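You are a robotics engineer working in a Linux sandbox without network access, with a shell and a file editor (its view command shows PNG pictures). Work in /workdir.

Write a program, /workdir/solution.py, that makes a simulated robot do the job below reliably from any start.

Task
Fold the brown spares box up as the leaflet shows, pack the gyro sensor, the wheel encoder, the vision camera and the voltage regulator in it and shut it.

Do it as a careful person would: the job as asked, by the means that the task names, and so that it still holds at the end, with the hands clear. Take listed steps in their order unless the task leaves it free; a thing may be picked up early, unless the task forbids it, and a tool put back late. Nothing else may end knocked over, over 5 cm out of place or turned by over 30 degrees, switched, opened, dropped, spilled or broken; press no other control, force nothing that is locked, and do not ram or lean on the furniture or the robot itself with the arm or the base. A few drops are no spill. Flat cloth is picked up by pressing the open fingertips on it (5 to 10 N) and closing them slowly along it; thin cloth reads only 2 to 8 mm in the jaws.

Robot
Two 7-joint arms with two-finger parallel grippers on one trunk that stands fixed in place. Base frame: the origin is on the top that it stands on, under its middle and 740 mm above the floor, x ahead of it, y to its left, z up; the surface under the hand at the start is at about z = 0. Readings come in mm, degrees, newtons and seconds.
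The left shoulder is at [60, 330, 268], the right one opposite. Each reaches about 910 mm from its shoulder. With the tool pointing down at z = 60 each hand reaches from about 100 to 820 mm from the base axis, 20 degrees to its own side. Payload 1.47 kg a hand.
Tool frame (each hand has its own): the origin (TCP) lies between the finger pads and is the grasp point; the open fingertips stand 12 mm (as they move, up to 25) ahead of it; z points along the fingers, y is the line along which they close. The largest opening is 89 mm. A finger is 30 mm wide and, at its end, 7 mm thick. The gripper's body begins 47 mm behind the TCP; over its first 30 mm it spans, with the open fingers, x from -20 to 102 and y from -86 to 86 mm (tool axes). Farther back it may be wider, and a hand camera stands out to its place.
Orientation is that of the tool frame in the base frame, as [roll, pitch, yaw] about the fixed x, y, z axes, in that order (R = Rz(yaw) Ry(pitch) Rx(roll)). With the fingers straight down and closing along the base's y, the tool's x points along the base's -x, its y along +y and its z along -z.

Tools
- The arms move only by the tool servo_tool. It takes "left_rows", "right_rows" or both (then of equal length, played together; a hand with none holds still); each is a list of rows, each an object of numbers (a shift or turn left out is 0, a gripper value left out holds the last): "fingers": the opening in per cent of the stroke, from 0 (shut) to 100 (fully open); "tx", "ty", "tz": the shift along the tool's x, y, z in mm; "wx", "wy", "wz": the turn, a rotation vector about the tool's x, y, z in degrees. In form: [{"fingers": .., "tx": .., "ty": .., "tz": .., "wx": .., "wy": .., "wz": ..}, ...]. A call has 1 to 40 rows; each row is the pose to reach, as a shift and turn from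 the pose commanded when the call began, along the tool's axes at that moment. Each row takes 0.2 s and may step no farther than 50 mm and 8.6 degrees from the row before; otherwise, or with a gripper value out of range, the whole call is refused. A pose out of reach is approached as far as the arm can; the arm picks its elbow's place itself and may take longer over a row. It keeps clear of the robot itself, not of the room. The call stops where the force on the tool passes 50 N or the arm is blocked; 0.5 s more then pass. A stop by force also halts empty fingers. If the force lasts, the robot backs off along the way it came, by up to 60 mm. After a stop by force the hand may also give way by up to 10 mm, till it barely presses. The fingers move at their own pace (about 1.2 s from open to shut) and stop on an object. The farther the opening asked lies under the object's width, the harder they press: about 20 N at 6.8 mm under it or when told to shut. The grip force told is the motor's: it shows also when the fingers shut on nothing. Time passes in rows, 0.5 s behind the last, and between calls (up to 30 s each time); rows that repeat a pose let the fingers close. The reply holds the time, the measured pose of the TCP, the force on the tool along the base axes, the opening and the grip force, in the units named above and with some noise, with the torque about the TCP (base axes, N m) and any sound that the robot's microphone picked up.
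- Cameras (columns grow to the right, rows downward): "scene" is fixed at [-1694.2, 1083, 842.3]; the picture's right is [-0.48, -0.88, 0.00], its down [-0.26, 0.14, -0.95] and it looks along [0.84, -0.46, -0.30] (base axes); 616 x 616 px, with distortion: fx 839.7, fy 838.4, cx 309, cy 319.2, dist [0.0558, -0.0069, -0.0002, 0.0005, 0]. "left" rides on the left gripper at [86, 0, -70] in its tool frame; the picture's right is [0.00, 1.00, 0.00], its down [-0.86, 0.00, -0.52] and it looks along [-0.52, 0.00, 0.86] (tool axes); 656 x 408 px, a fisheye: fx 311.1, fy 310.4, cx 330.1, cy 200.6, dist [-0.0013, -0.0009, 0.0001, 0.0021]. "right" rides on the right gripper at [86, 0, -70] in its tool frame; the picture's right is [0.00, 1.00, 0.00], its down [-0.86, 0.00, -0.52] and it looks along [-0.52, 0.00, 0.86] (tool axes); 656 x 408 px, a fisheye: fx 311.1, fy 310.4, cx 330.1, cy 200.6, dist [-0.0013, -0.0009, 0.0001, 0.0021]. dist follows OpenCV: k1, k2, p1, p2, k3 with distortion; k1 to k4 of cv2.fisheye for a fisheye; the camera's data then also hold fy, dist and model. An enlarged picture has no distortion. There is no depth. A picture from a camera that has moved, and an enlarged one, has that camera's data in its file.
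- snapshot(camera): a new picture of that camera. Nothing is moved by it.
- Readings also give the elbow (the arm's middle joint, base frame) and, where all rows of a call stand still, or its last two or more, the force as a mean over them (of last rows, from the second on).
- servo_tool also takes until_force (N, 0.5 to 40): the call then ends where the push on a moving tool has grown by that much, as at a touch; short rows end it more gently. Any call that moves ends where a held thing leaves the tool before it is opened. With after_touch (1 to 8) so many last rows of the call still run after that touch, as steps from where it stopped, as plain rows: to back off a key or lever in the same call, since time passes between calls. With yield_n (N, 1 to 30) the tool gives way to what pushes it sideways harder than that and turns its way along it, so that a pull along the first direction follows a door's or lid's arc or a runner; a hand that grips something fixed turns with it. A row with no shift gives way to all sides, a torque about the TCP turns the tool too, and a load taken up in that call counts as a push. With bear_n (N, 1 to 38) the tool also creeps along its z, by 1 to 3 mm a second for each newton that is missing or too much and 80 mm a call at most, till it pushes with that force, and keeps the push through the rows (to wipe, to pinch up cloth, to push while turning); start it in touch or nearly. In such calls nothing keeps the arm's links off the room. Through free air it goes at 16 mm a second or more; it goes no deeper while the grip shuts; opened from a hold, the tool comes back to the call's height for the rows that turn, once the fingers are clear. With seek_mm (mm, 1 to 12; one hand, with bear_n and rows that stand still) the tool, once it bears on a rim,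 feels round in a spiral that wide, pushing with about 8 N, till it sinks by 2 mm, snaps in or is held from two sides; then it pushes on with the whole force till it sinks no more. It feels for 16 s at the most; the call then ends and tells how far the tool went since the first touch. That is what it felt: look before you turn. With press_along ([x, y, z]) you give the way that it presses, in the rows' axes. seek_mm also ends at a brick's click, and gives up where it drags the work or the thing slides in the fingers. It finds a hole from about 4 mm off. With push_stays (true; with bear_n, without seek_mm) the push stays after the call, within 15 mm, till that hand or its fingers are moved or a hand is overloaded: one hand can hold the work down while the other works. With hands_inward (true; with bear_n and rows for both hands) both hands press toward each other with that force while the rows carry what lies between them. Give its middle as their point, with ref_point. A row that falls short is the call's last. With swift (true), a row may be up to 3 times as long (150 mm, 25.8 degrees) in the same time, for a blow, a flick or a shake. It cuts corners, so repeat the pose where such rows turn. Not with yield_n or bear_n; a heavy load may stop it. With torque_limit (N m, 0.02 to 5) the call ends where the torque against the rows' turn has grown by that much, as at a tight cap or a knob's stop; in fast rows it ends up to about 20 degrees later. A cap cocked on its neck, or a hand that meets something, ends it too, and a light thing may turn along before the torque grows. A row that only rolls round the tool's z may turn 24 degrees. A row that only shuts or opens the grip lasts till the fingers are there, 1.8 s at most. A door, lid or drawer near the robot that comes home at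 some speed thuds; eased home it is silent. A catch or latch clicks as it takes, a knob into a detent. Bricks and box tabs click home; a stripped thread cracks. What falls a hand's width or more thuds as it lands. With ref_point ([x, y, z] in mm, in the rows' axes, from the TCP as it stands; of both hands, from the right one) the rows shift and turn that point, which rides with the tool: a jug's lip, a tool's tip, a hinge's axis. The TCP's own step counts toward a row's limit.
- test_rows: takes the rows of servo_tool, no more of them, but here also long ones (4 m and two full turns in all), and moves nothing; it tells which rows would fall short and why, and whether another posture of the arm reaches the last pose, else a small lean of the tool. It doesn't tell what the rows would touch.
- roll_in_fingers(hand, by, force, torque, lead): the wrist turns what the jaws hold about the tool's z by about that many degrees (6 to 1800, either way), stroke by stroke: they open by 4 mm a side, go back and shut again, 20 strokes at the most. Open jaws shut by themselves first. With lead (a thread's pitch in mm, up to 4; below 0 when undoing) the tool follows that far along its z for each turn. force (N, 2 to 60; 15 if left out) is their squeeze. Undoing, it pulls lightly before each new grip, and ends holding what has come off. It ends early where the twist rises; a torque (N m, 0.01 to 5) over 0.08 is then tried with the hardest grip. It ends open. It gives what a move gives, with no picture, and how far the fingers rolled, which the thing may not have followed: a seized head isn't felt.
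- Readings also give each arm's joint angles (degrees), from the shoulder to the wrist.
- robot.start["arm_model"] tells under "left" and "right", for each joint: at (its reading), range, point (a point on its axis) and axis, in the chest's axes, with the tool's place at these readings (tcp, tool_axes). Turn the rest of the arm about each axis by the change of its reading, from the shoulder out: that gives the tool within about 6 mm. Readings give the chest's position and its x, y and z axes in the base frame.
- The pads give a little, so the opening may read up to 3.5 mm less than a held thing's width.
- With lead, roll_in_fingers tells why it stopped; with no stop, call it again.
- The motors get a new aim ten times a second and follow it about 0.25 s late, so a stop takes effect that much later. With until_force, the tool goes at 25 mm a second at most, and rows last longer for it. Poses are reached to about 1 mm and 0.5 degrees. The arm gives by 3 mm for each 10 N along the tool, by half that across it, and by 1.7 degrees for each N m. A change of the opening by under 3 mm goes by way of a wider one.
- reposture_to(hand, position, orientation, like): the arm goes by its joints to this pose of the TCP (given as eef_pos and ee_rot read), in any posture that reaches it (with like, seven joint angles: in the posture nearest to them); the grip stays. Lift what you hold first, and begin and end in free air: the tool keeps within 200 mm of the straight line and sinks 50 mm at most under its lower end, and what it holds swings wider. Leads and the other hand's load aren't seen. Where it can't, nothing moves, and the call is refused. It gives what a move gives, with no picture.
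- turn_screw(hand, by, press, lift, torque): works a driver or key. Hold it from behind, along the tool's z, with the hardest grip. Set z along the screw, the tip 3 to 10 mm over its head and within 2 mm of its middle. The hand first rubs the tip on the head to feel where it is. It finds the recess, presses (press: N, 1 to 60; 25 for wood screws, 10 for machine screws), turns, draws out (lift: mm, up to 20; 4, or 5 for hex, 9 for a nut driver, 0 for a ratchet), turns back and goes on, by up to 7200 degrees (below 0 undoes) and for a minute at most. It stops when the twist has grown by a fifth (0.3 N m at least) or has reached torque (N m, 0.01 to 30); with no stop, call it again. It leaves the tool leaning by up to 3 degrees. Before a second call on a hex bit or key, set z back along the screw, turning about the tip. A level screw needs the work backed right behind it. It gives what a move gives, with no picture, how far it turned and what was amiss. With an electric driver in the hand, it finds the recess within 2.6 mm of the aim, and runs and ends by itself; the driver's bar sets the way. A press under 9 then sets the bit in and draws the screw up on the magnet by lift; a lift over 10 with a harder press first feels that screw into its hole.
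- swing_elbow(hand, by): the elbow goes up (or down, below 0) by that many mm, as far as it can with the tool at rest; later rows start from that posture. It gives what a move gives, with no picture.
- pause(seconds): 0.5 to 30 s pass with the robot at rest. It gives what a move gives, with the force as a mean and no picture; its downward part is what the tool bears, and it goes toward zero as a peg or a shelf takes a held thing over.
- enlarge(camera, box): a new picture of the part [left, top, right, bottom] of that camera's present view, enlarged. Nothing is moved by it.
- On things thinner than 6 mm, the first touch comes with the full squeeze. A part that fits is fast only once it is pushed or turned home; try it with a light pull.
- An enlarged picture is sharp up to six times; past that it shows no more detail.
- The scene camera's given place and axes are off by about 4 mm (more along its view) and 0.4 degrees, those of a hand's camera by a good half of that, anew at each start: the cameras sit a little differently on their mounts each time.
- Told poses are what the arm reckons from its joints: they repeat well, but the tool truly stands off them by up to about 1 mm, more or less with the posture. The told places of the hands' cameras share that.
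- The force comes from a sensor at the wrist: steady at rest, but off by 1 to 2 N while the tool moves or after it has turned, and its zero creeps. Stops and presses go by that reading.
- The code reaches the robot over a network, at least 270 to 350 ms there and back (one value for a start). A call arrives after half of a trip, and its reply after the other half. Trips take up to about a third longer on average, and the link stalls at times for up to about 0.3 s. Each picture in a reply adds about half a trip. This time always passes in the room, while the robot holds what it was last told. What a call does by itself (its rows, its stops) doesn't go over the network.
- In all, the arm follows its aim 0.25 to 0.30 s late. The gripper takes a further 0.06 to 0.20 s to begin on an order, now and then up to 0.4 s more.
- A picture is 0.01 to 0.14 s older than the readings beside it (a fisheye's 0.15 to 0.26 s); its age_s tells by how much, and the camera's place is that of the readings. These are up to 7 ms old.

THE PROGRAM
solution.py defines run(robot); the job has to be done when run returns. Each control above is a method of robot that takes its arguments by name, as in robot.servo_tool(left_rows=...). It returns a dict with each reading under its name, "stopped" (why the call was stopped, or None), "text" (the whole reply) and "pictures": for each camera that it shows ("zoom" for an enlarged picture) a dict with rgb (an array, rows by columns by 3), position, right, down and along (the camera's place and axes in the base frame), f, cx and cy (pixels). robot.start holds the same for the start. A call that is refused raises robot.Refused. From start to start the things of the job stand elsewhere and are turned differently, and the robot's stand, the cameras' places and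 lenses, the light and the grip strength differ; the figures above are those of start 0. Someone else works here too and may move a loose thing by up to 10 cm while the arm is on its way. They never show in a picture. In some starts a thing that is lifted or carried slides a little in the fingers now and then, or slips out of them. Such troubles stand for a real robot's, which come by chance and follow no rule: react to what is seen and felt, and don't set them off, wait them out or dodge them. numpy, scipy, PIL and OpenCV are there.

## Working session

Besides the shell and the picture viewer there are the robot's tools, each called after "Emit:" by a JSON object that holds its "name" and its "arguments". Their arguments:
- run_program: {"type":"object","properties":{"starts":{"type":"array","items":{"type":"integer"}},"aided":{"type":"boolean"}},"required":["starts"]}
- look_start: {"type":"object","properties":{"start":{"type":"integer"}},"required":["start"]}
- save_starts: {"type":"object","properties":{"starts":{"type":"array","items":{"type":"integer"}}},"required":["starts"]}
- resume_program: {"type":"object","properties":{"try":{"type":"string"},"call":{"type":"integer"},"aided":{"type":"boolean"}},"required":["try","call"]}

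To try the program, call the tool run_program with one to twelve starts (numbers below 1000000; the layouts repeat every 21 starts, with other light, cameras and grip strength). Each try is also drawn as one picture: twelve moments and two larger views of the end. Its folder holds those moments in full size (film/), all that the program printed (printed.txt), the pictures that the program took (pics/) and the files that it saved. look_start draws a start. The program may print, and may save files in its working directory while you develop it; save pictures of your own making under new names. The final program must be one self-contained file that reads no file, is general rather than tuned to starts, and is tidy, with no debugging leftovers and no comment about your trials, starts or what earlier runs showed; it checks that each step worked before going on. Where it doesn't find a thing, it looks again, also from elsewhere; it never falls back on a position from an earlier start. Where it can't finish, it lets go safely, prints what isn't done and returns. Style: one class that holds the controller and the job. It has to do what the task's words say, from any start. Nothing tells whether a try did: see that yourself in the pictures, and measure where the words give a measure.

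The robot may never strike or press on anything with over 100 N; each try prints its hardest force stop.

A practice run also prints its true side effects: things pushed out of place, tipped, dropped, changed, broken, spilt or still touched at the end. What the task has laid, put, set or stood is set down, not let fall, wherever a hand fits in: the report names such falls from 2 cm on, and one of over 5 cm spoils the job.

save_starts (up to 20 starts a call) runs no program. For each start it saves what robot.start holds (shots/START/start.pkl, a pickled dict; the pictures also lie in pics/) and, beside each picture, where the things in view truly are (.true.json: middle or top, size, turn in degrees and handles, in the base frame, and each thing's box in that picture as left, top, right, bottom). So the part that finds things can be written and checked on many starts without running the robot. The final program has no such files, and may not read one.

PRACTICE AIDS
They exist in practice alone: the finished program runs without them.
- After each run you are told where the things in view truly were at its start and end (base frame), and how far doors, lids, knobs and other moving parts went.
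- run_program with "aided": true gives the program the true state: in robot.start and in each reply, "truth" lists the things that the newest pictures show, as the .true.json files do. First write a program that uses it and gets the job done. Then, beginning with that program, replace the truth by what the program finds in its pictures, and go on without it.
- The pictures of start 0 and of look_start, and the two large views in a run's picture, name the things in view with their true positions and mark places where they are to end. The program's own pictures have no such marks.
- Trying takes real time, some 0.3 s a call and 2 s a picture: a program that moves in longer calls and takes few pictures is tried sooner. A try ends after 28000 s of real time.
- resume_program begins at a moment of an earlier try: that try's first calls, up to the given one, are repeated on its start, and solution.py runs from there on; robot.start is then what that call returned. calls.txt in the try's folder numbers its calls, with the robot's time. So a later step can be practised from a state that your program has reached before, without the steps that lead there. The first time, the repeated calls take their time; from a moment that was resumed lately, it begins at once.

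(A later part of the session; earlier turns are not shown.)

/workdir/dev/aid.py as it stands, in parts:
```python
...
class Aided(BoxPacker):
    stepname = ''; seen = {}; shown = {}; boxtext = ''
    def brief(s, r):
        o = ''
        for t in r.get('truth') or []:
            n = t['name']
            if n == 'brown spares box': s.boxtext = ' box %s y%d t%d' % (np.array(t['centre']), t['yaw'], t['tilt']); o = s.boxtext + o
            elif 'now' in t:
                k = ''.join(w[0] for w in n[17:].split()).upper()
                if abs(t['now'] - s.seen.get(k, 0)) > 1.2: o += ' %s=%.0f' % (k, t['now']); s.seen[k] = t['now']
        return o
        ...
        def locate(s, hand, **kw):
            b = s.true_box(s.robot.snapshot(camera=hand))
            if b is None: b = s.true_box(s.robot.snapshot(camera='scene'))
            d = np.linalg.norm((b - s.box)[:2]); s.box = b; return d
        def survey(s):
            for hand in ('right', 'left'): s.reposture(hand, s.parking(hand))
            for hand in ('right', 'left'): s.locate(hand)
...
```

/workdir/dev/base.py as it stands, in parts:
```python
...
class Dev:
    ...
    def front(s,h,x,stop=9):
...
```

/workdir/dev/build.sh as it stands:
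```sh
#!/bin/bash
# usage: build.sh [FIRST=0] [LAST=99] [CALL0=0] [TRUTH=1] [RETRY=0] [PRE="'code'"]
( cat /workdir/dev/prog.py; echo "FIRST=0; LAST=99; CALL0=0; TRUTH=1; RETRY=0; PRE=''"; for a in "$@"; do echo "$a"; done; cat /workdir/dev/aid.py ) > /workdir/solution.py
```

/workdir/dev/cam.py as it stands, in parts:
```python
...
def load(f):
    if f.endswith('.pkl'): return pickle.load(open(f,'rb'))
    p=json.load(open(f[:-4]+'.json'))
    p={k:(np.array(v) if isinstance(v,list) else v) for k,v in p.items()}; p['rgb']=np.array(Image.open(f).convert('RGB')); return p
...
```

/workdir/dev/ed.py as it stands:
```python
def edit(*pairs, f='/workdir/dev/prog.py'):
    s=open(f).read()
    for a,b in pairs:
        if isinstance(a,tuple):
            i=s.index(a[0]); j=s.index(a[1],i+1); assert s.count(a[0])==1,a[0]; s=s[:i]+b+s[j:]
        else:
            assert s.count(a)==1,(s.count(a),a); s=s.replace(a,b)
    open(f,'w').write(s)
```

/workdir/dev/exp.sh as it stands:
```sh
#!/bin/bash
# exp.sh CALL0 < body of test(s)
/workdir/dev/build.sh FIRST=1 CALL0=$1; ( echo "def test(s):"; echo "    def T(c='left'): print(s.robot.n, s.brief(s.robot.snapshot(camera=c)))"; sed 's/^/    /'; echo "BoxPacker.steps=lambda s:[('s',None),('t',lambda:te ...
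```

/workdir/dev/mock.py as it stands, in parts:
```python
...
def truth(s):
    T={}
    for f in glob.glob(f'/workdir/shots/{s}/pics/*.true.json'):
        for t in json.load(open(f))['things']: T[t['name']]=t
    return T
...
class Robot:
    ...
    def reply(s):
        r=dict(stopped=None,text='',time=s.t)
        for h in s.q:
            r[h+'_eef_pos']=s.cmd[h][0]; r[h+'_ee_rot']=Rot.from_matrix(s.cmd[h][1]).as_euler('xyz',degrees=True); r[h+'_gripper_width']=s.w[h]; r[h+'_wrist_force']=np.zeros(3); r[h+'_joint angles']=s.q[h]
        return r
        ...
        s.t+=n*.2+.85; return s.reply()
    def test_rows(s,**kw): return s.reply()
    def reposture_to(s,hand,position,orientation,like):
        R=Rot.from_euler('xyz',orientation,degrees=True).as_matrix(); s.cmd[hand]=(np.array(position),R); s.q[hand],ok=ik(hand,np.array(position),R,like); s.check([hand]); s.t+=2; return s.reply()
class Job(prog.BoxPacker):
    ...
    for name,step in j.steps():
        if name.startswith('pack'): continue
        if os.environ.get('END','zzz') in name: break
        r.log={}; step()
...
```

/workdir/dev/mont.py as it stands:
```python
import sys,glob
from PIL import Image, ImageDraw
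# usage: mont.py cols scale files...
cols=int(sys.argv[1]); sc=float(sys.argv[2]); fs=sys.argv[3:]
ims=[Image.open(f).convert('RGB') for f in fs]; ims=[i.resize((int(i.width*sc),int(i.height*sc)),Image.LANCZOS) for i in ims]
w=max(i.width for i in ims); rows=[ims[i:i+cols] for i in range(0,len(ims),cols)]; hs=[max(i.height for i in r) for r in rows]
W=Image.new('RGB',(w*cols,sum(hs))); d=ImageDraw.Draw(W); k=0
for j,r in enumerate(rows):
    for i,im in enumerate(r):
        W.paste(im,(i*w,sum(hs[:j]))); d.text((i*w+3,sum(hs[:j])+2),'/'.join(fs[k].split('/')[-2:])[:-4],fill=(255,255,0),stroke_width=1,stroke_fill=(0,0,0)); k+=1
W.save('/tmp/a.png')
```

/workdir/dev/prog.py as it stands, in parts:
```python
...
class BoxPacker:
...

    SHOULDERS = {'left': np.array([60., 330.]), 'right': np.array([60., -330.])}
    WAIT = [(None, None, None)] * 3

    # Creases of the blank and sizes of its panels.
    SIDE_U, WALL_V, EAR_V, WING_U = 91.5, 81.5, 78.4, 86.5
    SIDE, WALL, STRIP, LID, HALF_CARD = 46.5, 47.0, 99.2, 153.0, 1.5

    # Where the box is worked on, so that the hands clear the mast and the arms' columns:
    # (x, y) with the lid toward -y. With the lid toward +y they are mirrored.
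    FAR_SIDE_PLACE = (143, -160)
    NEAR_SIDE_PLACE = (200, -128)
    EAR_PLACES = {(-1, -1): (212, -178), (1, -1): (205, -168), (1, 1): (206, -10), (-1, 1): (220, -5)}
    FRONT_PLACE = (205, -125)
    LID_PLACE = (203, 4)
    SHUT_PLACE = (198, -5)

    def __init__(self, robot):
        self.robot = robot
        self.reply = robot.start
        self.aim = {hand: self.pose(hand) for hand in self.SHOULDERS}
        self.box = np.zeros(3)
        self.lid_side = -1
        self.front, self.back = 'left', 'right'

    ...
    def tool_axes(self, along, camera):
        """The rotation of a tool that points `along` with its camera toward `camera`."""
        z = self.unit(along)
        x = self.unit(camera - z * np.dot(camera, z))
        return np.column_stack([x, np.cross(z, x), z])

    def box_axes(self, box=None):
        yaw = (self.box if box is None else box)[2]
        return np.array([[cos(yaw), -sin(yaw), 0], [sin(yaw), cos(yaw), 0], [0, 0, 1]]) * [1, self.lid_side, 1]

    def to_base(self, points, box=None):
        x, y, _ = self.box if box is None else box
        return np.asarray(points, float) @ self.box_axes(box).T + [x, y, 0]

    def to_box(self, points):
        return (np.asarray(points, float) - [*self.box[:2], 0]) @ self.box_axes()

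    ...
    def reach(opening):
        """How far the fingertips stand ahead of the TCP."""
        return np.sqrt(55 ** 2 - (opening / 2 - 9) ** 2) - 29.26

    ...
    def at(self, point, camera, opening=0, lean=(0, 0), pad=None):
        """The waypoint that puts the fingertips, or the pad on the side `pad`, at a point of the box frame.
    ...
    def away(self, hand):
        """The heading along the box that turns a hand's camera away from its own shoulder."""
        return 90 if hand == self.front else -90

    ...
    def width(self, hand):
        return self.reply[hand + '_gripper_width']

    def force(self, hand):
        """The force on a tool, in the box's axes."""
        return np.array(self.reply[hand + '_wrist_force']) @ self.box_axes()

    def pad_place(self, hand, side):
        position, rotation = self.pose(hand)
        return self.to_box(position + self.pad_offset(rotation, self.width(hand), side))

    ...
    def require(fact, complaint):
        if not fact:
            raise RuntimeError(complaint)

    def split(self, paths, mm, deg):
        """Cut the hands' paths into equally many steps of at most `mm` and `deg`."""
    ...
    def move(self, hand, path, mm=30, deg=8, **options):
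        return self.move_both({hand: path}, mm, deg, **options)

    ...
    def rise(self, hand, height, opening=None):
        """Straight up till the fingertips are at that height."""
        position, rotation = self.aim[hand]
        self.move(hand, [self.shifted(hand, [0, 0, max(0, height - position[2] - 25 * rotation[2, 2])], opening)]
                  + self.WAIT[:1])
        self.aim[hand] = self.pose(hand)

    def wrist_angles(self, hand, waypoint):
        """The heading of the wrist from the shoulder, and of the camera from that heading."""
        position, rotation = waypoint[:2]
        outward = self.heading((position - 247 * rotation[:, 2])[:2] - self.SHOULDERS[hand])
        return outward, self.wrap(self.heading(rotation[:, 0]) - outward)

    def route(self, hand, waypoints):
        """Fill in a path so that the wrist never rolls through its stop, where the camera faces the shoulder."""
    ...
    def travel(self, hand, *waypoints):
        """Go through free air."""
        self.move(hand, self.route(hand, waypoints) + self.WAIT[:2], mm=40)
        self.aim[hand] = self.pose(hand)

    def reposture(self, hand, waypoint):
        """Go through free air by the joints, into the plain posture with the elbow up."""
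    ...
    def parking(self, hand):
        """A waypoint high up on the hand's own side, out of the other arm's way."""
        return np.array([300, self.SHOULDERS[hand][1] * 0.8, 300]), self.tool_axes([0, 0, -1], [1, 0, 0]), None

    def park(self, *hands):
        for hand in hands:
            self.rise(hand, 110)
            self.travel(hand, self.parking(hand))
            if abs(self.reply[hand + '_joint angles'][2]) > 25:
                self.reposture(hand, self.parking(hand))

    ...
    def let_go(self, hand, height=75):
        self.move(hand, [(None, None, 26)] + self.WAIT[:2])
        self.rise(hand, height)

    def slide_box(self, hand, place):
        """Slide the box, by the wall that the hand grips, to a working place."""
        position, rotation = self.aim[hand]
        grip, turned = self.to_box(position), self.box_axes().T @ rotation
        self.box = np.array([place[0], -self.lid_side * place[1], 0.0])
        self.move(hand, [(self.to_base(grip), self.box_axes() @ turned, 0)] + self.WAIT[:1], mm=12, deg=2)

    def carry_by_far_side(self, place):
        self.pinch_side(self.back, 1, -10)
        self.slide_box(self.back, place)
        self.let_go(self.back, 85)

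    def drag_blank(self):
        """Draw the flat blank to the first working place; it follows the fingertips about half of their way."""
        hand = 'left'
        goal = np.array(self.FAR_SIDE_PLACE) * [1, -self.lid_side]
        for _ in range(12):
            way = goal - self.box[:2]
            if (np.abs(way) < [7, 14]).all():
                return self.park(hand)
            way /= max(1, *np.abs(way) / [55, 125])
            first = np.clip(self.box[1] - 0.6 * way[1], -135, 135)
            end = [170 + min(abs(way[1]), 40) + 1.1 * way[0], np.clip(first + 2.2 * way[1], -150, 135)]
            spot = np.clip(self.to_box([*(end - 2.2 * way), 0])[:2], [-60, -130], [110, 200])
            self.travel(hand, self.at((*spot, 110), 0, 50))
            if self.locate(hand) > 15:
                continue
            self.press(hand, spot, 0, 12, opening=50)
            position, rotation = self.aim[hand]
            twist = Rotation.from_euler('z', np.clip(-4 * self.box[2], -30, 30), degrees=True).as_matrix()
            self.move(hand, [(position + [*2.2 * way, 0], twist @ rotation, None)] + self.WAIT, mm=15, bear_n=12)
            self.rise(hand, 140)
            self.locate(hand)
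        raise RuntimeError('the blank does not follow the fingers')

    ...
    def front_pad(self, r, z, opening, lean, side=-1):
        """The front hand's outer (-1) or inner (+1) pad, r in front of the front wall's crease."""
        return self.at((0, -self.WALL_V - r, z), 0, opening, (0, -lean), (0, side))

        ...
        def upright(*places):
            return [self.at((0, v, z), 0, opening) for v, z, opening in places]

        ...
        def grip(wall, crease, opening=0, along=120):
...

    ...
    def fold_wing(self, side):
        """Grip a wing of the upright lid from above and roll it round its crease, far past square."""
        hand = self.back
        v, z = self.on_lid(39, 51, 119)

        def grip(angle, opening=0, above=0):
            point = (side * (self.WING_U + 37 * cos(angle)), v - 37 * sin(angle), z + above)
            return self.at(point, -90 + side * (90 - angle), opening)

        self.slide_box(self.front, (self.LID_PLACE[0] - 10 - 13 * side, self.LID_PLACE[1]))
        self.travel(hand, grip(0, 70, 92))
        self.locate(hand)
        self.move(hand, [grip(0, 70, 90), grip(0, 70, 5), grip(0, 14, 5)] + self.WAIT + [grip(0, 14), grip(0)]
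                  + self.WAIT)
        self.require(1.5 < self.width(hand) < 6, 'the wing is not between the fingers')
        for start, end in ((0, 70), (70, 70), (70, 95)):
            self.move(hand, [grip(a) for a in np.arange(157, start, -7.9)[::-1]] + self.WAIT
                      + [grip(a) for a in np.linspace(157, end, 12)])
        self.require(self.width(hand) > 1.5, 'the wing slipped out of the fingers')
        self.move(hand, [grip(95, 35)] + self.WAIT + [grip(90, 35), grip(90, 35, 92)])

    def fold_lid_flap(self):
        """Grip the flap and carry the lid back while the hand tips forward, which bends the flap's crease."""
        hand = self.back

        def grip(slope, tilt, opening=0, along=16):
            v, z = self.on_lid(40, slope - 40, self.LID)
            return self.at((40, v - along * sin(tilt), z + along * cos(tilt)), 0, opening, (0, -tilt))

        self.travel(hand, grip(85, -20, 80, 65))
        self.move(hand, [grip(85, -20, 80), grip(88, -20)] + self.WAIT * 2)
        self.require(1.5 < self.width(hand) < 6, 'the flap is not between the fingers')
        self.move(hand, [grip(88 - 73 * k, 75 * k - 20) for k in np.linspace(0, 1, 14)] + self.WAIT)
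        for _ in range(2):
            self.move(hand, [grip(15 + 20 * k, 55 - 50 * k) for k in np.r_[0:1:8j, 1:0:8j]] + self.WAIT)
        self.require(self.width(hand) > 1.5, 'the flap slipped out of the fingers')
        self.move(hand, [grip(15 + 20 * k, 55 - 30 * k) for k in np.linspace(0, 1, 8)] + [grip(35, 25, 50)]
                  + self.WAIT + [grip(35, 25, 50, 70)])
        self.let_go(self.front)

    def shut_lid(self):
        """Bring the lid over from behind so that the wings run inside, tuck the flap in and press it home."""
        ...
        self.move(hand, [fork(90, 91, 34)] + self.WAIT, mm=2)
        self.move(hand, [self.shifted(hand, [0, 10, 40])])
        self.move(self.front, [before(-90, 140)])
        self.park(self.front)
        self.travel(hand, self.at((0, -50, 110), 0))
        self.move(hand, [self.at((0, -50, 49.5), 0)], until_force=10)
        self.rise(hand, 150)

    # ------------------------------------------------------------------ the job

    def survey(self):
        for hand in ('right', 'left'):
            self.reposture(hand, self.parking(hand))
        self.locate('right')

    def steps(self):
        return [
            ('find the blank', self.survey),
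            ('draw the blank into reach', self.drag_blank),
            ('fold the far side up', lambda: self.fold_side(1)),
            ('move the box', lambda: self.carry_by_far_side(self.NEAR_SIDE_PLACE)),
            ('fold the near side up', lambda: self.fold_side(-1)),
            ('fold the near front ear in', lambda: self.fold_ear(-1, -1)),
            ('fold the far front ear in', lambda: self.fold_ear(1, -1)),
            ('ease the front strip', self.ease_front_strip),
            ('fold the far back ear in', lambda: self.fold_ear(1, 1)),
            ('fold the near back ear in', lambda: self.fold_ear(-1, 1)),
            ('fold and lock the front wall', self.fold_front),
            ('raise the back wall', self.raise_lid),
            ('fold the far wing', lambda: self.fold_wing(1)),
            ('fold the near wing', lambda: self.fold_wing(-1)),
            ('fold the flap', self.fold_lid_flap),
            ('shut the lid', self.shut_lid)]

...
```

```bash
cd /workdir/dev; ./exp.sh 185 <<'EOF'
h='left'; s.box=np.array([204,-122,0.]); s.aim[h]=s.front_pad(-22,8,23.5,0,1)[:2]
for k in range(8):
    v=-86+s.width(h)/2
    s.move(h,[s.at((0,v,z),0,0,(0,-lean)) for z,lean in((10,-1),(13,5),(13,5),(11,0))]+s.WAIT,mm=2,deg=1.5); print(s.force(h),s.width(h),s.reply[h+'_grip_force'],s.pad_place(h,(0,1)),re.findall('.*(?:sound|click).*',s.reply['text']))
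    if s.width(h)<10.5: break
EOF
```

```text
(no output)
```

Emit:
{"name": "resume_program", "arguments": {"try": "058_start16", "call": 185, "aided": true}}

```text
start 16: the program ran to its end; ended at 474 s after 5 calls; force stops 0; side effects: spares box is still touched; spares box front is still touched; spares box inner is still touched; picture: runs/061_start16/film.png
truly, at the start (base frame, mm): brown spares box middle [165.0, -144.0, 2.0], turned -167.0 degrees; gyro sensor middle [47.0, 162.0, 17.0], turned -100.0 degrees; brown spares box inside top [165.0, -146.0, 3.0], turned -167.0 degrees; wheel encoder middle [119.0, 192.0, 17.0], turned -93.0 degrees; vision camera middle [191.0, 162.0, 18.0], turned -86.0 degrees; voltage regulator middle [263.0, 198.0, 17.0], turned -79.0 degrees; leaflet middle [527.0, -124.0, 133.0], turned -82.0 degrees; brown spares box left front ear middle [253.0, -13.0, 2.0], turned to -0.0 degrees (shut 90.0, open 0.0); brown spares box left side middle [277.0, -118.0, 2.0], turned to 0.0 degrees (shut 90.0, open 0.0); brown spares box left back ear middle [301.0, -220.0, 2.0], turned to 0.0 degrees (shut 90.0, open 0.0); brown spares box front wall middle [141.0, -41.0, 2.0], turned to -0.0 degrees (shut 90.0, open 0.0); brown spares box wall top middle [135.0, -15.0, 2.0], turned to -0.0 degrees (shut 90.0, open 0.0); brown spares box inner wall middle [129.0, 11.0, 2.0], turned to 0.0 degrees (shut 90.0, open 0.0); spares board middle [155.0, 180.0, 5.0], turned -90.0 degrees
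truly, at the end (base frame, mm): brown spares box middle [203.0, -122.0, 1.0], turned -180.0 degrees; gyro sensor middle [47.0, 162.0, 17.0], turned -100.0 degrees; brown spares box inside top [203.0, -124.0, 3.0], turned -180.0 degrees; wheel encoder middle [119.0, 192.0, 17.0], turned -93.0 degrees; vision camera middle [191.0, 162.0, 18.0], turned -86.0 degrees; voltage regulator middle [263.0, 198.0, 17.0], turned -79.0 degrees; brown spares box inner wall middle [203.0, -47.0, 27.0], turned to 108.9 degrees (shut 90.0, open 0.0); brown spares box wall top middle [203.0, -44.0, 50.0], turned to 71.3 degrees (shut 90.0, open 0.0); brown spares box front wall middle [203.0, -41.0, 25.0], turned to 90.4 degrees (shut 90.0, open 0.0); brown spares box left back ear middle [269.0, -200.0, 26.0], turned to 90.3 degrees (shut 90.0, open 0.0); brown spares box left front ear middle [266.0, -43.0, 26.0], turned to 89.9 degrees (shut 90.0, open 0.0); brown spares box left side middle [295.0, -122.0, 25.0], turned to 88.4 degrees (shut 90.0, open 0.0); brown spares box back wall middle [203.0, -227.0, 2.0], turned to 0.3 degrees (shut 90.0, open 0.0); brown spares box right back ear middle [138.0, -201.0, 26.0], turned to 89.7 degrees (shut 90.0, open 0.0); brown spares box right side middle [111.0, -122.0, 25.0], turned to 88.4 degrees (shut 90.0, open 0.0); brown spares box lid middle [204.0, -327.0, 2.0], turned to -0.3 degrees (shut 90.0, open 0.0)
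truly, parts that move: brown spares box left front ear turns from 90 (shut) to 0 (open) degrees: -0 at the start, -0 to 91.8 on the way, 89.9 at the end; brown spares box left side turns from 90 (shut) to 0 (open) degrees: 0 at the start, 0 to 90.3 on the way, 88.4 at the end; brown spares box left back ear turns from 90 (shut) to 0 (open) degrees: 0 at the start, 0 to 90.3 on the way, 90.3 at the end; brown spares box front wall turns from 90 (shut) to 0 (open) degrees: -0 at the start, -0 to 90.6 on the way, 90.4 at the end; brown spares box wall top turns from 90 (shut) to 0 (open) degrees: -0 at the start, -0 to 97.9 on the way, 71.3 at the end; brown spares box inner wall turns from 90 (shut) to 0 (open) degrees: 0 at the start, 0 to 108.9 on the way, 108.9 at the end; brown spares box right front ear turns from 90 (shut) to 0 (open) degrees: 91.9 at the start, 91.9 to 91.9 on the way, 91.9 at the end; brown spares box back wall turns from 90 (shut) to 0 (open) degrees: 0.3 at the start, 0.3 to 0.3 on the way, 0.3 at the end
[-0.1 -7.2  7.6] 21.6 18.3 [  2.  -61.5  12.4] []
[ 0.3 -7.1  7.6] 17.6 15.4 [  1.8 -65.2  12.5] []
[ 0.4 -8.2  7.9] 9.2 16.7 [  1.6 -73.4  12.4] []
1 t: call 190 t473 box [ 203. -122.    1.] y-180 t0 IW=109 WT=71 FW=91 LBE=90 LFE=90 LS=88 RBE=90 RS=88
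```

```bash
cd /workdir/dev; python - <<'EOF'
from ed import edit
edit(
(("        def upright(*places)","        self.carry_by_far_side(self.FRONT"),""),
("Raise the front wall, roll the inner wall over the ears and click its tabs into the base.","Raise the front wall and roll the inner wall over the ears."),
(("        for v, opening in ((-73.5","    # ---"),'''        self.lock_front()
        self.park(hand, self.back)

    def lock_front(self):
        """Squeeze the inner wall home, rocking so that its tabs ride over the base, and click them in."""
        hand = self.front
        for _ in range(12):
            width = self.width(hand)
            if width < 10.5:
                break
            opening = width - 14 if width > 18 else 0
            self.move(hand, [self.at((0, width / 2 - 86, z), 0, opening, (0, -lean))
                             for z, lean in ((10, -1), (13, 5), (13, 5), (11, 0))] + self.WAIT, mm=2, deg=1.5)
        self.require(7.5 < self.width(hand) < 10.5, 'the inner wall did not come home')
        self.let_go(hand, 70)
        self.move(hand, [self.at((0, -75, 70), 0)] + self.WAIT)
        self.move(hand, [self.at((0, -75, 43), 0)] + self.WAIT, mm=3)
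        self.require('click' in self.reply['text'], 'the tabs did not click home')

'''),
)
EOF
./build.sh FIRST=11 CALL0=185 "PRE='j.box=np.array([204,-122,0.]); j.aim[\"left\"]=j.front_pad(-22,8,23.5,0,1)[:2]; j.lock_front(); j.park(\"left\",\"right\")'"
```

```text
(no output)
```

Emit:
{"name": "resume_program", "arguments": {"try": "058_start16", "call": 185, "aided": true}}

```text
start 16: the program ran to its end; ended at 653 s after 62 calls; force stops 0; side effects: spares box front is still touched; spares box inner is still touched; picture: runs/062_start16/film.png
truly, at the start (base frame, mm): brown spares box middle [165.0, -144.0, 2.0], turned -167.0 degrees; gyro sensor middle [47.0, 162.0, 17.0], turned -100.0 degrees; brown spares box inside top [165.0, -146.0, 3.0], turned -167.0 degrees; wheel encoder middle [119.0, 192.0, 17.0], turned -93.0 degrees; vision camera middle [191.0, 162.0, 18.0], turned -86.0 degrees; voltage regulator middle [263.0, 198.0, 17.0], turned -79.0 degrees; leaflet middle [527.0, -124.0, 133.0], turned -82.0 degrees; brown spares box left front ear middle [253.0, -13.0, 2.0], turned to -0.0 degrees (shut 90.0, open 0.0); brown spares box left side middle [277.0, -118.0, 2.0], turned to 0.0 degrees (shut 90.0, open 0.0); brown spares box left back ear middle [301.0, -220.0, 2.0], turned to 0.0 degrees (shut 90.0, open 0.0); brown spares box front wall middle [141.0, -41.0, 2.0], turned to -0.0 degrees (shut 90.0, open 0.0); brown spares box wall top middle [135.0, -15.0, 2.0], turned to -0.0 degrees (shut 90.0, open 0.0); brown spares box inner wall middle [129.0, 11.0, 2.0], turned to 0.0 degrees (shut 90.0, open 0.0); spares board middle [155.0, 180.0, 5.0], turned -90.0 degrees
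truly, at the end (base frame, mm): brown spares box middle [199.0, -5.0, 2.0], turned -180.0 degrees; gyro sensor middle [47.0, 162.0, 17.0], turned -100.0 degrees; brown spares box inside top [199.0, -6.0, 3.0], turned -180.0 degrees; wheel encoder middle [119.0, 192.0, 17.0], turned -93.0 degrees; vision camera middle [191.0, 162.0, 18.0], turned -86.0 degrees; voltage regulator middle [263.0, 198.0, 17.0], turned -79.0 degrees; brown spares box wall top middle [198.0, 74.0, 49.0], turned to 81.8 degrees (shut 90.0, open 0.0); brown spares box inner wall middle [198.0, 70.0, 27.0], turned to 98.7 degrees (shut 90.0, open 0.0); brown spares box front wall middle [198.0, 77.0, 26.0], turned to 89.6 degrees (shut 90.0, open 0.0); brown spares box left front ear middle [261.0, 74.0, 26.0], turned to 89.6 degrees (shut 90.0, open 0.0); brown spares box lid flap middle [201.0, -237.0, 136.0], turned to 65.4 degrees (shut 90.0, open 0.0); brown spares box left lid wing middle [289.0, -177.0, 80.0], turned to 84.5 degrees (shut 90.0, open 0.0); spares board middle [155.0, 180.0, 5.0], turned -90.0 degrees; brown spares box right side middle [107.0, -6.0, 25.0], turned to 88.9 degrees (shut 90.0, open 0.0); brown spares box left side middle [291.0, -4.0, 25.0], turned to 88.9 degrees (shut 90.0, open 0.0); brown spares box lid middle [201.0, -188.0, 65.0], turned to 30.0 degrees (shut 90.0, open 0.0)
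truly, parts that move: brown spares box left front ear turns from 90 (shut) to 0 (open) degrees: -0 at the start, -0 to 91.8 on the way, 89.6 at the end; brown spares box left side turns from 90 (shut) to 0 (open) degrees: 0 at the start, 0 to 90.3 on the way, 88.9 at the end; brown spares box left back ear turns from 90 (shut) to 0 (open) degrees: 0 at the start, 0 to 90.3 on the way, 90.1 at the end; brown spares box front wall turns from 90 (shut) to 0 (open) degrees: -0 at the start, -0 to 90.6 on the way, 89.6 at the end; brown spares box wall top turns from 90 (shut) to 0 (open) degrees: -0 at the start, -0 to 97.9 on the way, 81.8 at the end; brown spares box inner wall turns from 90 (shut) to 0 (open) degrees: 0 at the start, 0 to 108.5 on the way, 98.7 at the end; brown spares box right front ear turns from 90 (shut) to 0 (open) degrees: 91.9 at the start, 91.9 to 91.9 on the way, 91.9 at the end; brown spares box back wall turns from 90 (shut) to 0 (open) degrees: 0.3 at the start, 0.1 to 0.3 on the way, 0.1 at the end
11 aise the back wall: call 211 t538 box [203.   4.   2.] y-180 t0 IW=99 WT=82 FW=91 LBE=90 LFE=90 LS=89 RBE=90 RS=89 L=46
12 fold the far wing: call 220 t572 box [180.   5.   2.] y-180 t0 LF=-25 LLW=85
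13 fold the near wing: call 229 t608 box [205.   3.   2.] y-180 t0 RLW=85
14 fold the flap: call 238 t638 box [205.   4.   2.] y180 t0 L=29 LF=65
  !! shut the lid: right hand out of reach, approached as far as the arm can: row 5 (row 5: the arm would meet the robot's body; short by 12.0 mm and 0.0 degrees) [669, 553, 180, 168, 125]
247  box [199.  -5.   2.] y-180 t0 {'IW': 98.6, 'WT': 81.7, 'FW': 90.6, 'LBE': 90.3, 'LFE': 89.6, 'LS': 88.8, 'RBE': 89.7, 'RS': 88.8, 'L': 29.3, 'LF': 65.4, 'LLW': 84.6, 'RLW': 84.7}
```

```bash
cd /workdir; awk '$1>=202 && $1<=219 || $1>=241 && $1<=244' runs/062_start16/log.txt | sed -E 's/  +/ /g' | cut -c1-150; grep -n "tip" runs/047_start16/printed.txt | head -4
```

```text
202 t507 slide_box:274/raise_lid:481 l [ 0.8 -77.6 19.9] F[ 0.2 -0.5 0.2] w9.7 g23 q30,-13,33,165,16,27,48
203 t510 raise_lid:482 r [ 50.2 318.2 91.1] F[ 0.1 0.3 -0.3] w40.0 g0 q7,-46,-47,172,-1,60,-23
204 t511 raise_lid:483 l [ 0.8 -80.8 20.9] F[ 0.1 -0.2 -0.3] w9.7 g23 q37,-16,26,170,29,21,36
205 t515 raise_lid:484 r [ 50.8 289.8 13.6] F[-0.7 3.2 4. ] w40.0 g0 q27,-30,-63,177,6,34,-33
206 t516 raise_lid:485 l [ 1. -78.4 19.9] F[ 0.2 -2.6 0.5] w9.7 g23 q30,-14,33,165,17,27,48
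207 t522 raise_lid:487 r [ 50.9 120.1 162.4] F[-0.3 1.5 2. ] w12.5 g1 q32,-35,14,154,9,60,39
208 t526 raise_lid:488 r [ 51.6 128.2 125.2] F[-0.7 0.5 2.9] w4.1 g20 q32,-33,14,159,10,53,38
209 t532 raise_lid:491 r [ 51. 50.5 165.5] F[-0.5 4.4 -1.1] w3.6 g20 q29,-13,28,134,0,68,57
210 t538 raise_lid:493 r [ 51.1 119.1 243.2] F[-0.3 0.4 -0.5] w40.0 g0 q30,-38,13,143,8,75,39
211 t0 snapshot scene box [203. 4. 2.] y-180 t0 IW=99 L=46
212 t540 slide_box:274/fold_wing:505 l [ 1.1 -78.8 20.6] F[ 0.3 -0.1 0. ] w9.7 g22 q34,-16,34,167,20,28,49
213 t542 fold_wing:506 r [125. 118.2 242.8] F[-0.8 0.2 -0.2] w70.0 g0 q27,-30,11,137,6,72,35
214 t0 snapshot locate:659/fold_wing:507 right box [181. 5. 2.] y-180 t0
215 t548 fold_wing:508 r [122.4 118. 150.1] F[-0.6 0.2 0.1] w2.8 g20 q29,-25,11,149,6,55,36
216 t556 fold_wing:512 r [ 98.5 82.7 149.8] F[-0.7 0.6 0.5] w3.2 g20 q41,-22,6,148,3,54,-24
217 t562 fold_wing:512 r [ 98.6 82.9 149.6] F[-0.6 0.7 0.3] w3.2 g20 q42,-22,6,148,3,54,-23
218 t568 fold_wing:512 r [ 83. 80.7 149.9] F[-0.7 0.2 0.1] w2.8 g20 q48,-24,3,150,1,54,-45
219 t572 fold_wing:515 r [ 85.9 81.3 242.6] F[-0.2 0.4 0. ] w34.9 g0 q46,-29,3,138,2,71,-41
241 t645 pinch:259/hold_front_wall:465/shut_lid:550 l [ -0.9 -77.7 19.8] F[ 0.2 -0.4 0.6] w9.7 g23 q29,-13,34,165,16,27,48
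242 t646 slide_box:274/shut_lid:551 l [ -0.6 -78. 20.1] F[ 0.5 -0.3 0.1] w9.7 g23 q30,-13,35,164,16,27,50
243 t649 shut_lid:552 r [ 63.2 285. 170. ] F[-0.3 0.5 -0.1] w0.0 g19 q-126,112,115,160,-43,98,42
244 t651 shut_lid:553 r [ 61.1 272.5 75.3] F[-0.8 0. 0.1] w0.0 g19 q-141,112,89,168,-63,95,33 ["right hand out of reach, approached as far as the arm 
1: 469 r tip [53.9 88.1 34.9] F [ 0.8  4.4 -2.9] w 0.0 q 101,-33,-68,176,36,-3,-5
4: 478 l tip [ 55.1 -87.3  39.7] F [-0.  -0.5  0.2] w 0.0 q 96,-42,-77,179,28,-3,-11
5: 481 r tip [55.2 87.6 37.8] F [ 0.   3.4 -0.1] w 0.0 q 99,-33,-66,176,36,-2,-5
8: 486 r tip [55.  79.2 54. ] F [-0.2 15.9  2.2] w 0.0 q 91,-32,-55,175,36,2,0
```

```bash
cd /workdir; awk '$1>=222 && $1<=237' runs/062_start16/log.txt | sed -E 's/  +/ /g' | cut -c1-150; cd dev; python - <<'EOF'
import pickle
p=pickle.load(open('/workdir/runs/062_start16/v238.pkl','rb')); print({k:(v if k not in('rgb','truth','reply') else 0) for k,v in p.items()})
EOF
cd ..; python dev/mont.py 2 1 runs/062_start16/v{214,223,240,247}.png
```

```text
222 t578 fold_wing:506 r [-124.4 117.7 242. ] F[0. 0.1 0.9] w70.0 g0 q80,-55,2,152,2,82,-98
223 t0 snapshot locate:659/fold_wing:507 right box [205. 3. 2.] y-180 t0
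224 t584 fold_wing:508 r [-123.1 118. 150.1] F[ 0. -0.5 0.9] w3.2 g20 q80,-53,3,166,3,67,-98
225 t592 fold_wing:512 r [-98.7 83.8 150.1] F[-0.7 0.3 1.1] w2.8 g20 q61,-44,17,160,13,62,-42
226 t599 fold_wing:512 r [-98.6 83.8 150. ] F[-0.2 0.2 0.5] w2.8 g20 q62,-44,16,161,13,62,-41
227 t605 fold_wing:512 r [-82.6 81.3 149.9] F[-1. -0.2 0.5] w2.8 g20 q54,-43,20,160,15,62,-22
228 t608 fold_wing:515 r [-85.9 81.5 242.3] F[-0.9 0.4 0. ] w34.9 g0 q55,-46,16,146,11,79,-25
229 t0 snapshot scene box [205. 3. 2.] y-180 t0 RLW=85
230 t613 fold_lid_flap:525 r [ 39.6 153.6 246.4] F[-0.3 0.5 -0.5] w79.9 g0 q22,-58,3,156,21,74,20
231 t616 fold_lid_flap:526 r [ 40.2 127.8 198.7] F[-0.5 0.1 0.3] w2.8 g20 q24,-54,8,162,26,63,19
232 t620 fold_lid_flap:528 r [ 41.4 252.3 80.5] F[-1.7 0.3 0.9] w2.8 g20 q0,7,57,146,-30,83,79
233 t625 fold_lid_flap:530 r [ 41.2 251.7 80. ] F[-1.3 0.2 1. ] w3.2 g20 q-11,12,69,145,-33,86,83
234 t630 fold_lid_flap:530 r [ 41.3 251.7 80.1] F[-1.5 -0.5 0.2] w2.8 g20 q-18,18,76,145,-37,89,87
235 t634 fold_lid_flap:532 r [ 41.1 213.8 183.1] F[-0.7 0.3 -0.2] w50.0 g0 q-69,50,132,146,-37,101,85
236 t636 let_go:266/fold_lid_flap:534 l [ 0.7 -78.4 20.2] F[ 0.4 -0.5 0.3] w25.6 g0 q29,-13,33,165,16,27,48
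237 t638 rise:190/let_go:267/fold_lid_flap:534 l [ 1.2 -77.9 76.1] F[ 0.3 -0.9 0.5] w25.6 g0 q32,-26,29,162,19,42,45
{'position': array([   47.7, -1007. ,   332.2]), 'right': array([ 0.99  , -0.1411,  0.    ]), 'down': array([-0.0354, -0.2481, -0.9681]), 'along': array([ 0.1366,  0.9584, -0.2506]), 'f': 644.7, 'cx': 309.0, 'cy': 319.2, 'fy': 643.7, 'dist': array([ 0.0558, -0.0069, -0.0002,  0.0005,  0.    ]), 'model': 'radial', 'age_s': 0.116, 'rgb': 0, 'truth': 0, 'box': array([205.,   3.,   0.]), 'lid_side': -1, 'step': 'fold the flap', 'where': '', 'hand': 'scene', 'bends': {}, 'reply': 0}
```

View /tmp/a.png

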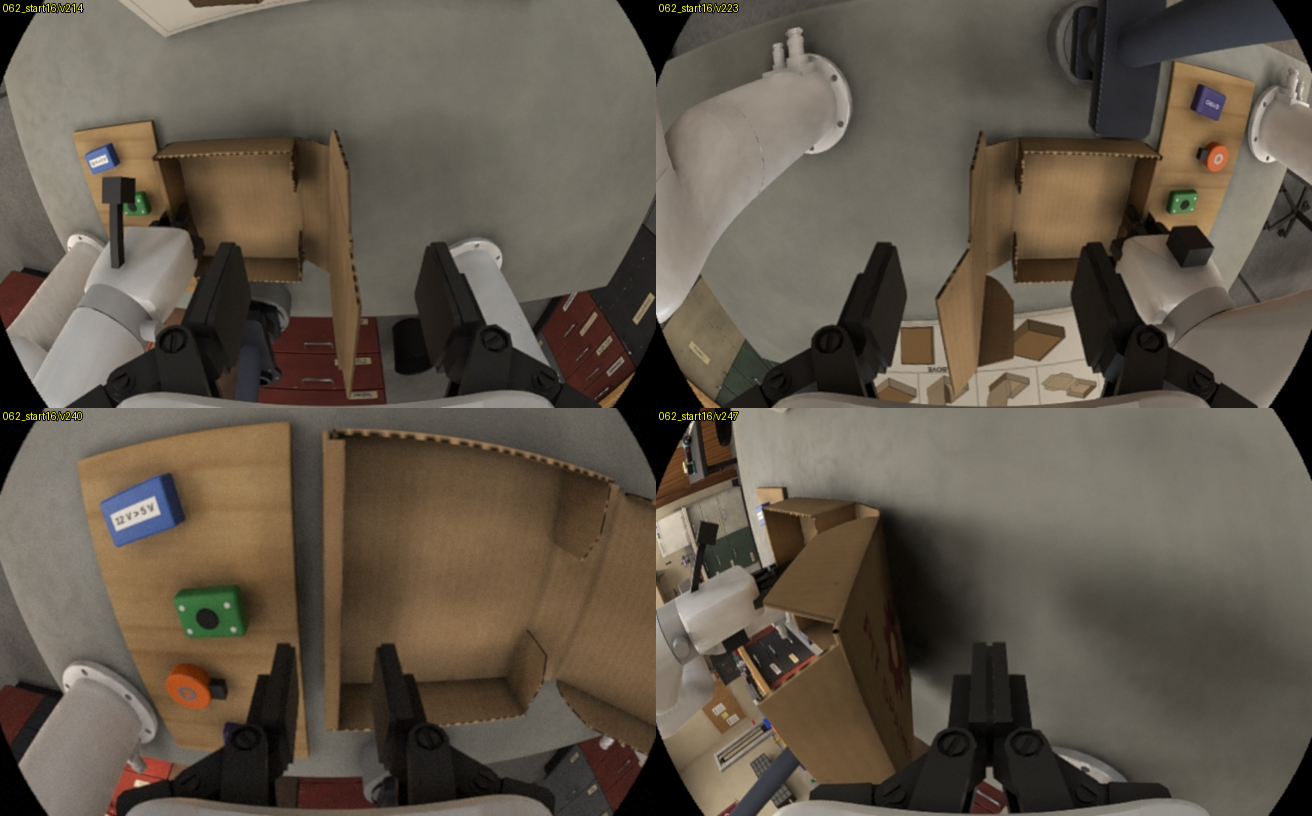

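```bash
cd /workdir; grep -h -B1 "reposture_to" runs/057_start8/log.txt runs/058_start16/log.txt runs/062_start16/log.txt | grep -v '^--' | sed -E 's/ \[.*\] F\[.*\]//; s/ w[0-9.]+//; s/reposture_to reposture:[0-9]+.park:[0-9]+//' | cut -c1-100; python - <<'EOF'
import re,glob
for f in ['057_start8','057_start9','057_start16','058_start16','062_start16']:
    for l in open(f'/workdir/runs/{f}/log.txt'):
        m=re.search(r' q([-\d,]+)',l)
        if m:
            q=list(map(int,m[1].split(',')))
            if abs(q[2])>85: print(f,l.split()[0],l.split()[2][-22:],q)
EOF
```

```text
1 t3 reposture_to reposture:224/survey:651 r q14,-46,0,142,0,83,14
2 t7 reposture_to reposture:224/survey:651 l q14,-46,0,142,0,83,14
062_start16 235 fold_lid_flap:532 [-69, 50, 132, 146, -37, 101, 85]
062_start16 243 shut_lid:552 [-126, 112, 115, 160, -43, 98, 42]
062_start16 244 shut_lid:553 [-141, 112, 89, 168, -63, 95, 33]
```

```bash
cd /workdir/dev; python - <<'EOF'
from ed import edit
edit(
("    SHUT_PLACE =","    PACK_PLACE = (215, -85)\n    SHUT_PLACE ="),
("    # Where the box is worked on","""    # Length, width and height of the parts, and where each goes in the box (u, v).
    PARTS = {'gyro sensor': (44, 36, 16), 'wheel encoder': (51, 40, 16),
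             'vision camera': (46, 34, 17), 'voltage regulator': (50, 32, 16)}
    SLOTS = [(39, 33), (-39, 33), (39, -29), (-39, -29)]

    # Where the box is worked on"""),
("        self.lid_side = -1\n","        self.parts = {}\n        self.lid_side = -1\n"),
(("            self.travel(hand, self.parking(hand))\n","\n    # ---"),"""            if abs(self.reply[hand + '_joint angles'][2]) > 90:
                self.rise(hand, 280)
                self.reposture(hand, self.parking(hand))
            else:
                self.travel(hand, self.parking(hand))
"""),
("self.WING_U + 37 * cos(angle)), v - 37 * sin","self.WING_U + 41 * cos(angle)), v - 41 * sin"),
("((0, 70), (70, 70), (70, 95))","((0, 70), (70, 70), (70, 70), (70, 95))"),
("np.arange(157, start, -7.9)[::-1]] + self.WAIT\n","np.arange(163, start, -7.9)[::-1]] + self.WAIT * 2\n"),
("np.linspace(157, end, 12)","np.linspace(163, end, 13)"),
("""        for _ in range(2):
            self.move(hand, [grip(15 + 20 * k, 55 - 50 * k) for k in np.r_[0:1:8j, 1:0:8j]] + self.WAIT)
""","""        for _ in range(2):
            self.move(hand, [grip(15 + 20 * k, 55 - 50 * k) for k in np.r_[0:1:8j, 1:0:8j]] + self.WAIT)
            self.reply = self.robot.swing_elbow(hand=hand, by=20)
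"""),
("""        self.let_go(self.front)

""",'''        self.park(hand)

'''),
("    # ------------------------------------------------------------------ the job",'''    # ------------------------------------------------------------------ the parts

    def swung(self, hand, waypoint):
        """The way from a pose close beside an arm's column, round the column, to the robot's front."""
        column = np.array([*self.SHOULDERS[hand], 0])
        position, rotation, opening = waypoint
        angle = -45 * np.sign(column[1]) - self.wrist_angles(hand, waypoint)[0]
        if np.linalg.norm((position - column)[:2]) > 290 and position[0] > 130:
            return [waypoint]
        turns = Rotation.from_euler('z', np.linspace([0], [angle], 2 + int(abs(angle) / 22)), degrees=True)
        return [(column + turn @ (position - column), turn @ rotation, opening) for turn in turns.as_matrix()]

    def reachable(self, hand, waypoints):
        rows = self.rows(hand, self.route(hand, waypoints))
        return 'short by' not in self.robot.test_rows(**{hand + '_rows': rows})['text']

    def room_at(self, points, name):
        """How far these points of the table are from the box's walls and from the other parts."""
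        inside = np.abs(self.to_box(points)[:, :2]) - [self.SIDE_U, self.EAR_V]
        room = np.abs(inside.max(axis=1)).min() - 5
        for other, (x, y, _, yaw) in self.parts.items():
            if other != name:
                local = (points[:, :2] - [x, y]) @ [[cos(yaw), -sin(yaw)], [sin(yaw), cos(yaw)]]
                room = min(room, (np.abs(local) - np.array(self.PARTS[other][:2]) / 2).max(axis=1).min())
        return room

    def holding(self, place, lean, opening, above=0):
        """The waypoint with the fingers round a part that rests at `place` (x, y, z, the camera's heading)."""
        camera = np.array([cos(place[3]), sin(place[3]), 0])
        rotation = self.tool_axes([0, 0, -cos(lean)] - camera * sin(lean), camera)
        return place[:3] + [0, 0, 2 + 15 * sin(abs(lean)) + above] - 24.5 * rotation[:, 2], rotation, opening

    def choose_grip(self, hand, name, slot):
        """The turn against the part, the lean and the part's size across the jaws of the best grip in reach."""
        grips = []
        for turn in (0, 90, 180, 270):
            place, span = self.parts[name] + [0, 0, 0, turn], self.PARTS[name][turn % 180 == 0]
            fingers = [(x, side * (span / 2 + 16), 0) for x in (-15, 0, 15) for side in (1, -1)]
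            room = self.room_at(place[:3] + fingers @ self.holding(place, 0, 0)[1].T, name)
            for lean in range(-20, 21, 5):
                hover = self.holding(place, lean, span + 18, 57 - place[2])
                radius = np.linalg.norm((hover[0] - 247 * hover[1][:, 2])[:2] - self.SHOULDERS[hand])
                if radius > 195 and abs(self.wrist_angles(hand, hover)[1]) < 160:
                    cost = abs(lean) + span + max(0, 225 - radius) / 2 + 4 * max(0, 4 - room)
                    grips.append((cost, turn, lean, span, hover))
        for _, turn, lean, span, hover in sorted(grips, key=lambda grip: grip[0]):
            way = self.swung(hand, hover)
            down = self.holding(self.parts[name] + [0, 0, 0, turn], lean, span + 18)
            if self.reachable(hand, way[::-1] + [down] + way + [self.holding(slot, lean, span, z) for z in (54, 0)]):
                return turn, lean, span
        raise RuntimeError(f'the {name} is out of reach')

    def carry_part(self, hand, name, spot):
        """Take a part and set it down in the box at `spot` (u, v). Returns whether it got there in the fingers."""

        def slot():
            camera = self.box_axes() @ [0, sin(self.away(hand)), 0]
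            return np.array([*self.to_base([*spot, 3]), self.heading(camera)])

        def round_part(above, opening):
            return self.holding(self.parts[name] + [0, 0, 0, turn], lean, opening, above)

        turn, lean, span = self.choose_grip(hand, name, slot())
        way = self.swung(hand, round_part(57 - self.parts[name][2], span + 18))
        self.travel(hand, *way[::-1])
        expected = self.parts[name]
        if name not in self.see_parts(hand) or np.linalg.norm((self.parts[name] - expected)[:2]) > 12:
            self.travel(hand, *way)
            return False
        self.move(hand, [round_part(above, span + 18) for above in (35, 22)], mm=15)
        if self.move(hand, [round_part(0, span + 18)], mm=4, until_force=6):
            self.travel(hand, *way)
            return False
        self.move(hand, [round_part(0, span - 9)] + self.WAIT)
        way = self.swung(hand, round_part(57 - self.parts[name][2], None))
        self.move(hand, self.route(hand, way + [self.holding(slot(), lean, None, 54)]), mm=25)
        self.locate(hand)
        self.move(hand, [self.holding(slot(), lean, None, above) for above in (54, 54, 22)], mm=15)
        if not self.move(hand, [self.holding(slot(), lean, None, 5)], mm=3, until_force=4):
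            self.move(hand, [self.holding(slot(), lean, None, -2)], mm=1, until_force=3)
        held = abs(self.width(hand) - span) < 6
        self.move(hand, [(None, None, span + 10)] + self.WAIT)
        self.rise(hand, 110)
        return held

    def pack(self, name, spot):
        for _ in range(6):
            if name not in self.parts:
                self.search_parts(name)
            hand = min(self.SHOULDERS, key=lambda h: np.linalg.norm(self.parts[name][:2] - self.SHOULDERS[h]))
            if self.carry_part(hand, name, spot) and name in self.see_parts(hand):
                return
            del self.parts[name]
        raise RuntimeError(f'the {name} did not get into the box')

    def search_parts(self, name):
        """Look round the arms' columns till the part shows."""
        for hand in (self.front, self.back):
            for heading in (-60, 0, 60):
                outward = np.array([cos(heading), sin(heading), 0])
                view = ([*self.SHOULDERS[hand], 270] + 250 * outward, self.tool_axes([0, 0, -1], outward), 89)
                way = self.swung(hand, view)
                self.travel(hand, *way[::-1])
                seen = self.see_parts(hand)
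                self.travel(hand, *way)
                if name in seen:
                    return
            self.park(hand)
        raise RuntimeError(f'the {name} is nowhere to be seen')

    def make_room_to_pack(self):
        self.slide_box(self.front, self.PACK_PLACE)
        self.let_go(self.front, 110)

    # ------------------------------------------------------------------ the job'''),
("            ('shut the lid', self.shut_lid)]","""            ('move the box', self.make_room_to_pack),
            *[(f'pack the {name}', lambda job=(name, spot): self.pack(*job))
              for name, spot in zip(self.PARTS, self.SLOTS)],
            ('shut the lid', self.shut_lid)]"""),
)
edit(("        def survey(s):","""        def see_parts(s, hand):
            seen = {t['name']: np.array([*t['centre'][:2], t['foot_top_z'][0], t['yaw']]) for t in s.robot.snapshot(camera=hand)['truth'] if t['name'] in s.PARTS}
            s.parts.update(seen); return seen
        def survey(s):"""),
("            elif 'now' in t:","""            elif n in s.PARTS:
                c = np.array([*t['centre'], t['yaw'], t['tilt']])
                if np.abs(c - s.pseen.setdefault(n, c)).max() > 2.5: o += ' %s%s' % (n.split()[0], c); s.pseen[n] = c
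            elif 'now' in t:"""),("seen = {}; shown","seen = {}; pseen = {}; shown"),f='aid.py')
edit(("    def test_rows(s,**kw): return s.reply()\n","    def test_rows(s,**kw): return s.reply()\n    swing_elbow=test_rows\n"),
("    def survey(s):","""    def see_parts(s,hand):
        seen={n:np.array([*t['centre'][:2],9,t['yaw']]) for n,t in truth(N).items() if n in s.PARTS}; s.parts.update(seen); return seen
    def carry_part(s,*a): super().carry_part(*a); return True
    def survey(s):"""),("        if name.startswith('pack'): continue\n",""),f='mock.py')
EOF
for n in 16 9 8; do M=1 python mock.py $n pack move; done
```

```text
16  the gyro sensor: arms -3 l@[254, -118, 84] L197/669/677 WH
16  the gyro sensor: mast -7 l@[47, 162, 13] L660/677
16  the gyro sensor: own -8 l@[47, 162, 13] L657/677
16  the gyro sensor: axis -3 l@[169, 203, 61] L662/677
16  the gyro sensor: q4 -9 l@[47, 162, 13] L657/677
16 he wheel encoder: own -6 l@[119, 192, 14] L657/677
16 he wheel encoder: axis -16 l@[166, 226, 62] L662/677
16 he wheel encoder: q4 -7 l@[119, 192, 14] L657/677
9 move the box: q4 0 r@[228, -155, 27] L268/272/286
9  the gyro sensor: arms -3 l@[254, -118, 84] L197/669/677 WH
9  the gyro sensor: mast -7 l@[-3, 162, 13] L660/677
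9  the gyro sensor: q4 0 l@[-3, 162, 13] L660/677
9 he wheel encoder: axis -21 l@[147, 227, 64] L662/677
9 oltage regulator: own -3 l@[213, 198, 12] L660/677
9 oltage regulator: q4 -5 l@[213, 198, 12] L660/677
8  the gyro sensor: own -1 r@[203, -462, 13] L657/677
8  the gyro sensor: q4 -3 r@[203, -462, 13] L657/677
8 he wheel encoder: own -3 r@[131, -492, 13] L660/677
8 he wheel encoder: q4 -5 r@[131, -492, 13] L660/677
8 he wheel encoder: q7 -1 r@[172, -194, 61] L662/677
8 he vision camera: axis -25 r@[115, -448, 64] L651/677
8 oltage regulator: own 0 r@[-13, -498, 13] L660/677
8 oltage regulator: q4 -1 r@[-13, -498, 13] L660/677
```

```bash
cd /workdir/dev; python - <<'EOF'
from ed import edit
edit(("[300, self.SHOULDERS[hand][1] * 0.8, 300]","[305, self.SHOULDERS[hand][1], 300]"),("if radius > 195","if radius > 203"),("max(0, 225 - radius) / 2","max(0, 225 - radius)"))
EOF
M=-2 python mock.py 1;  M=-2 python mock.py 3; ./build.sh
```

```text
1 near back ear in: mast -7 r@[128, -50, 27] L396
1 near back ear in: q4 -2 r@[149, -119, 8] L396
1  the gyro sensor: mast -7 l@[-3, 162, 13] L660/677
1 he wheel encoder: axis -21 l@[147, 227, 64] L662/677
1 oltage regulator: own -3 l@[213, 198, 12] L660/677
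1 oltage regulator: q4 -5 l@[213, 198, 12] L660/677
1 shut the lid: q4 -2 l@[250, 91, 84] L568
3 near back ear in: mast -7 l@[128, 50, 27] L396
3 near back ear in: q4 -2 l@[149, 119, 8] L396
3  the gyro sensor: q4 -3 r@[203, -462, 13] L657/677
3 he wheel encoder: own -3 r@[131, -492, 13] L660/677
3 he wheel encoder: q4 -5 r@[131, -492, 13] L660/677
3 he vision camera: axis -25 r@[73, -459, 64] L651/677
3 shut the lid: q4 -2 r@[250, -91, 84] L568
```

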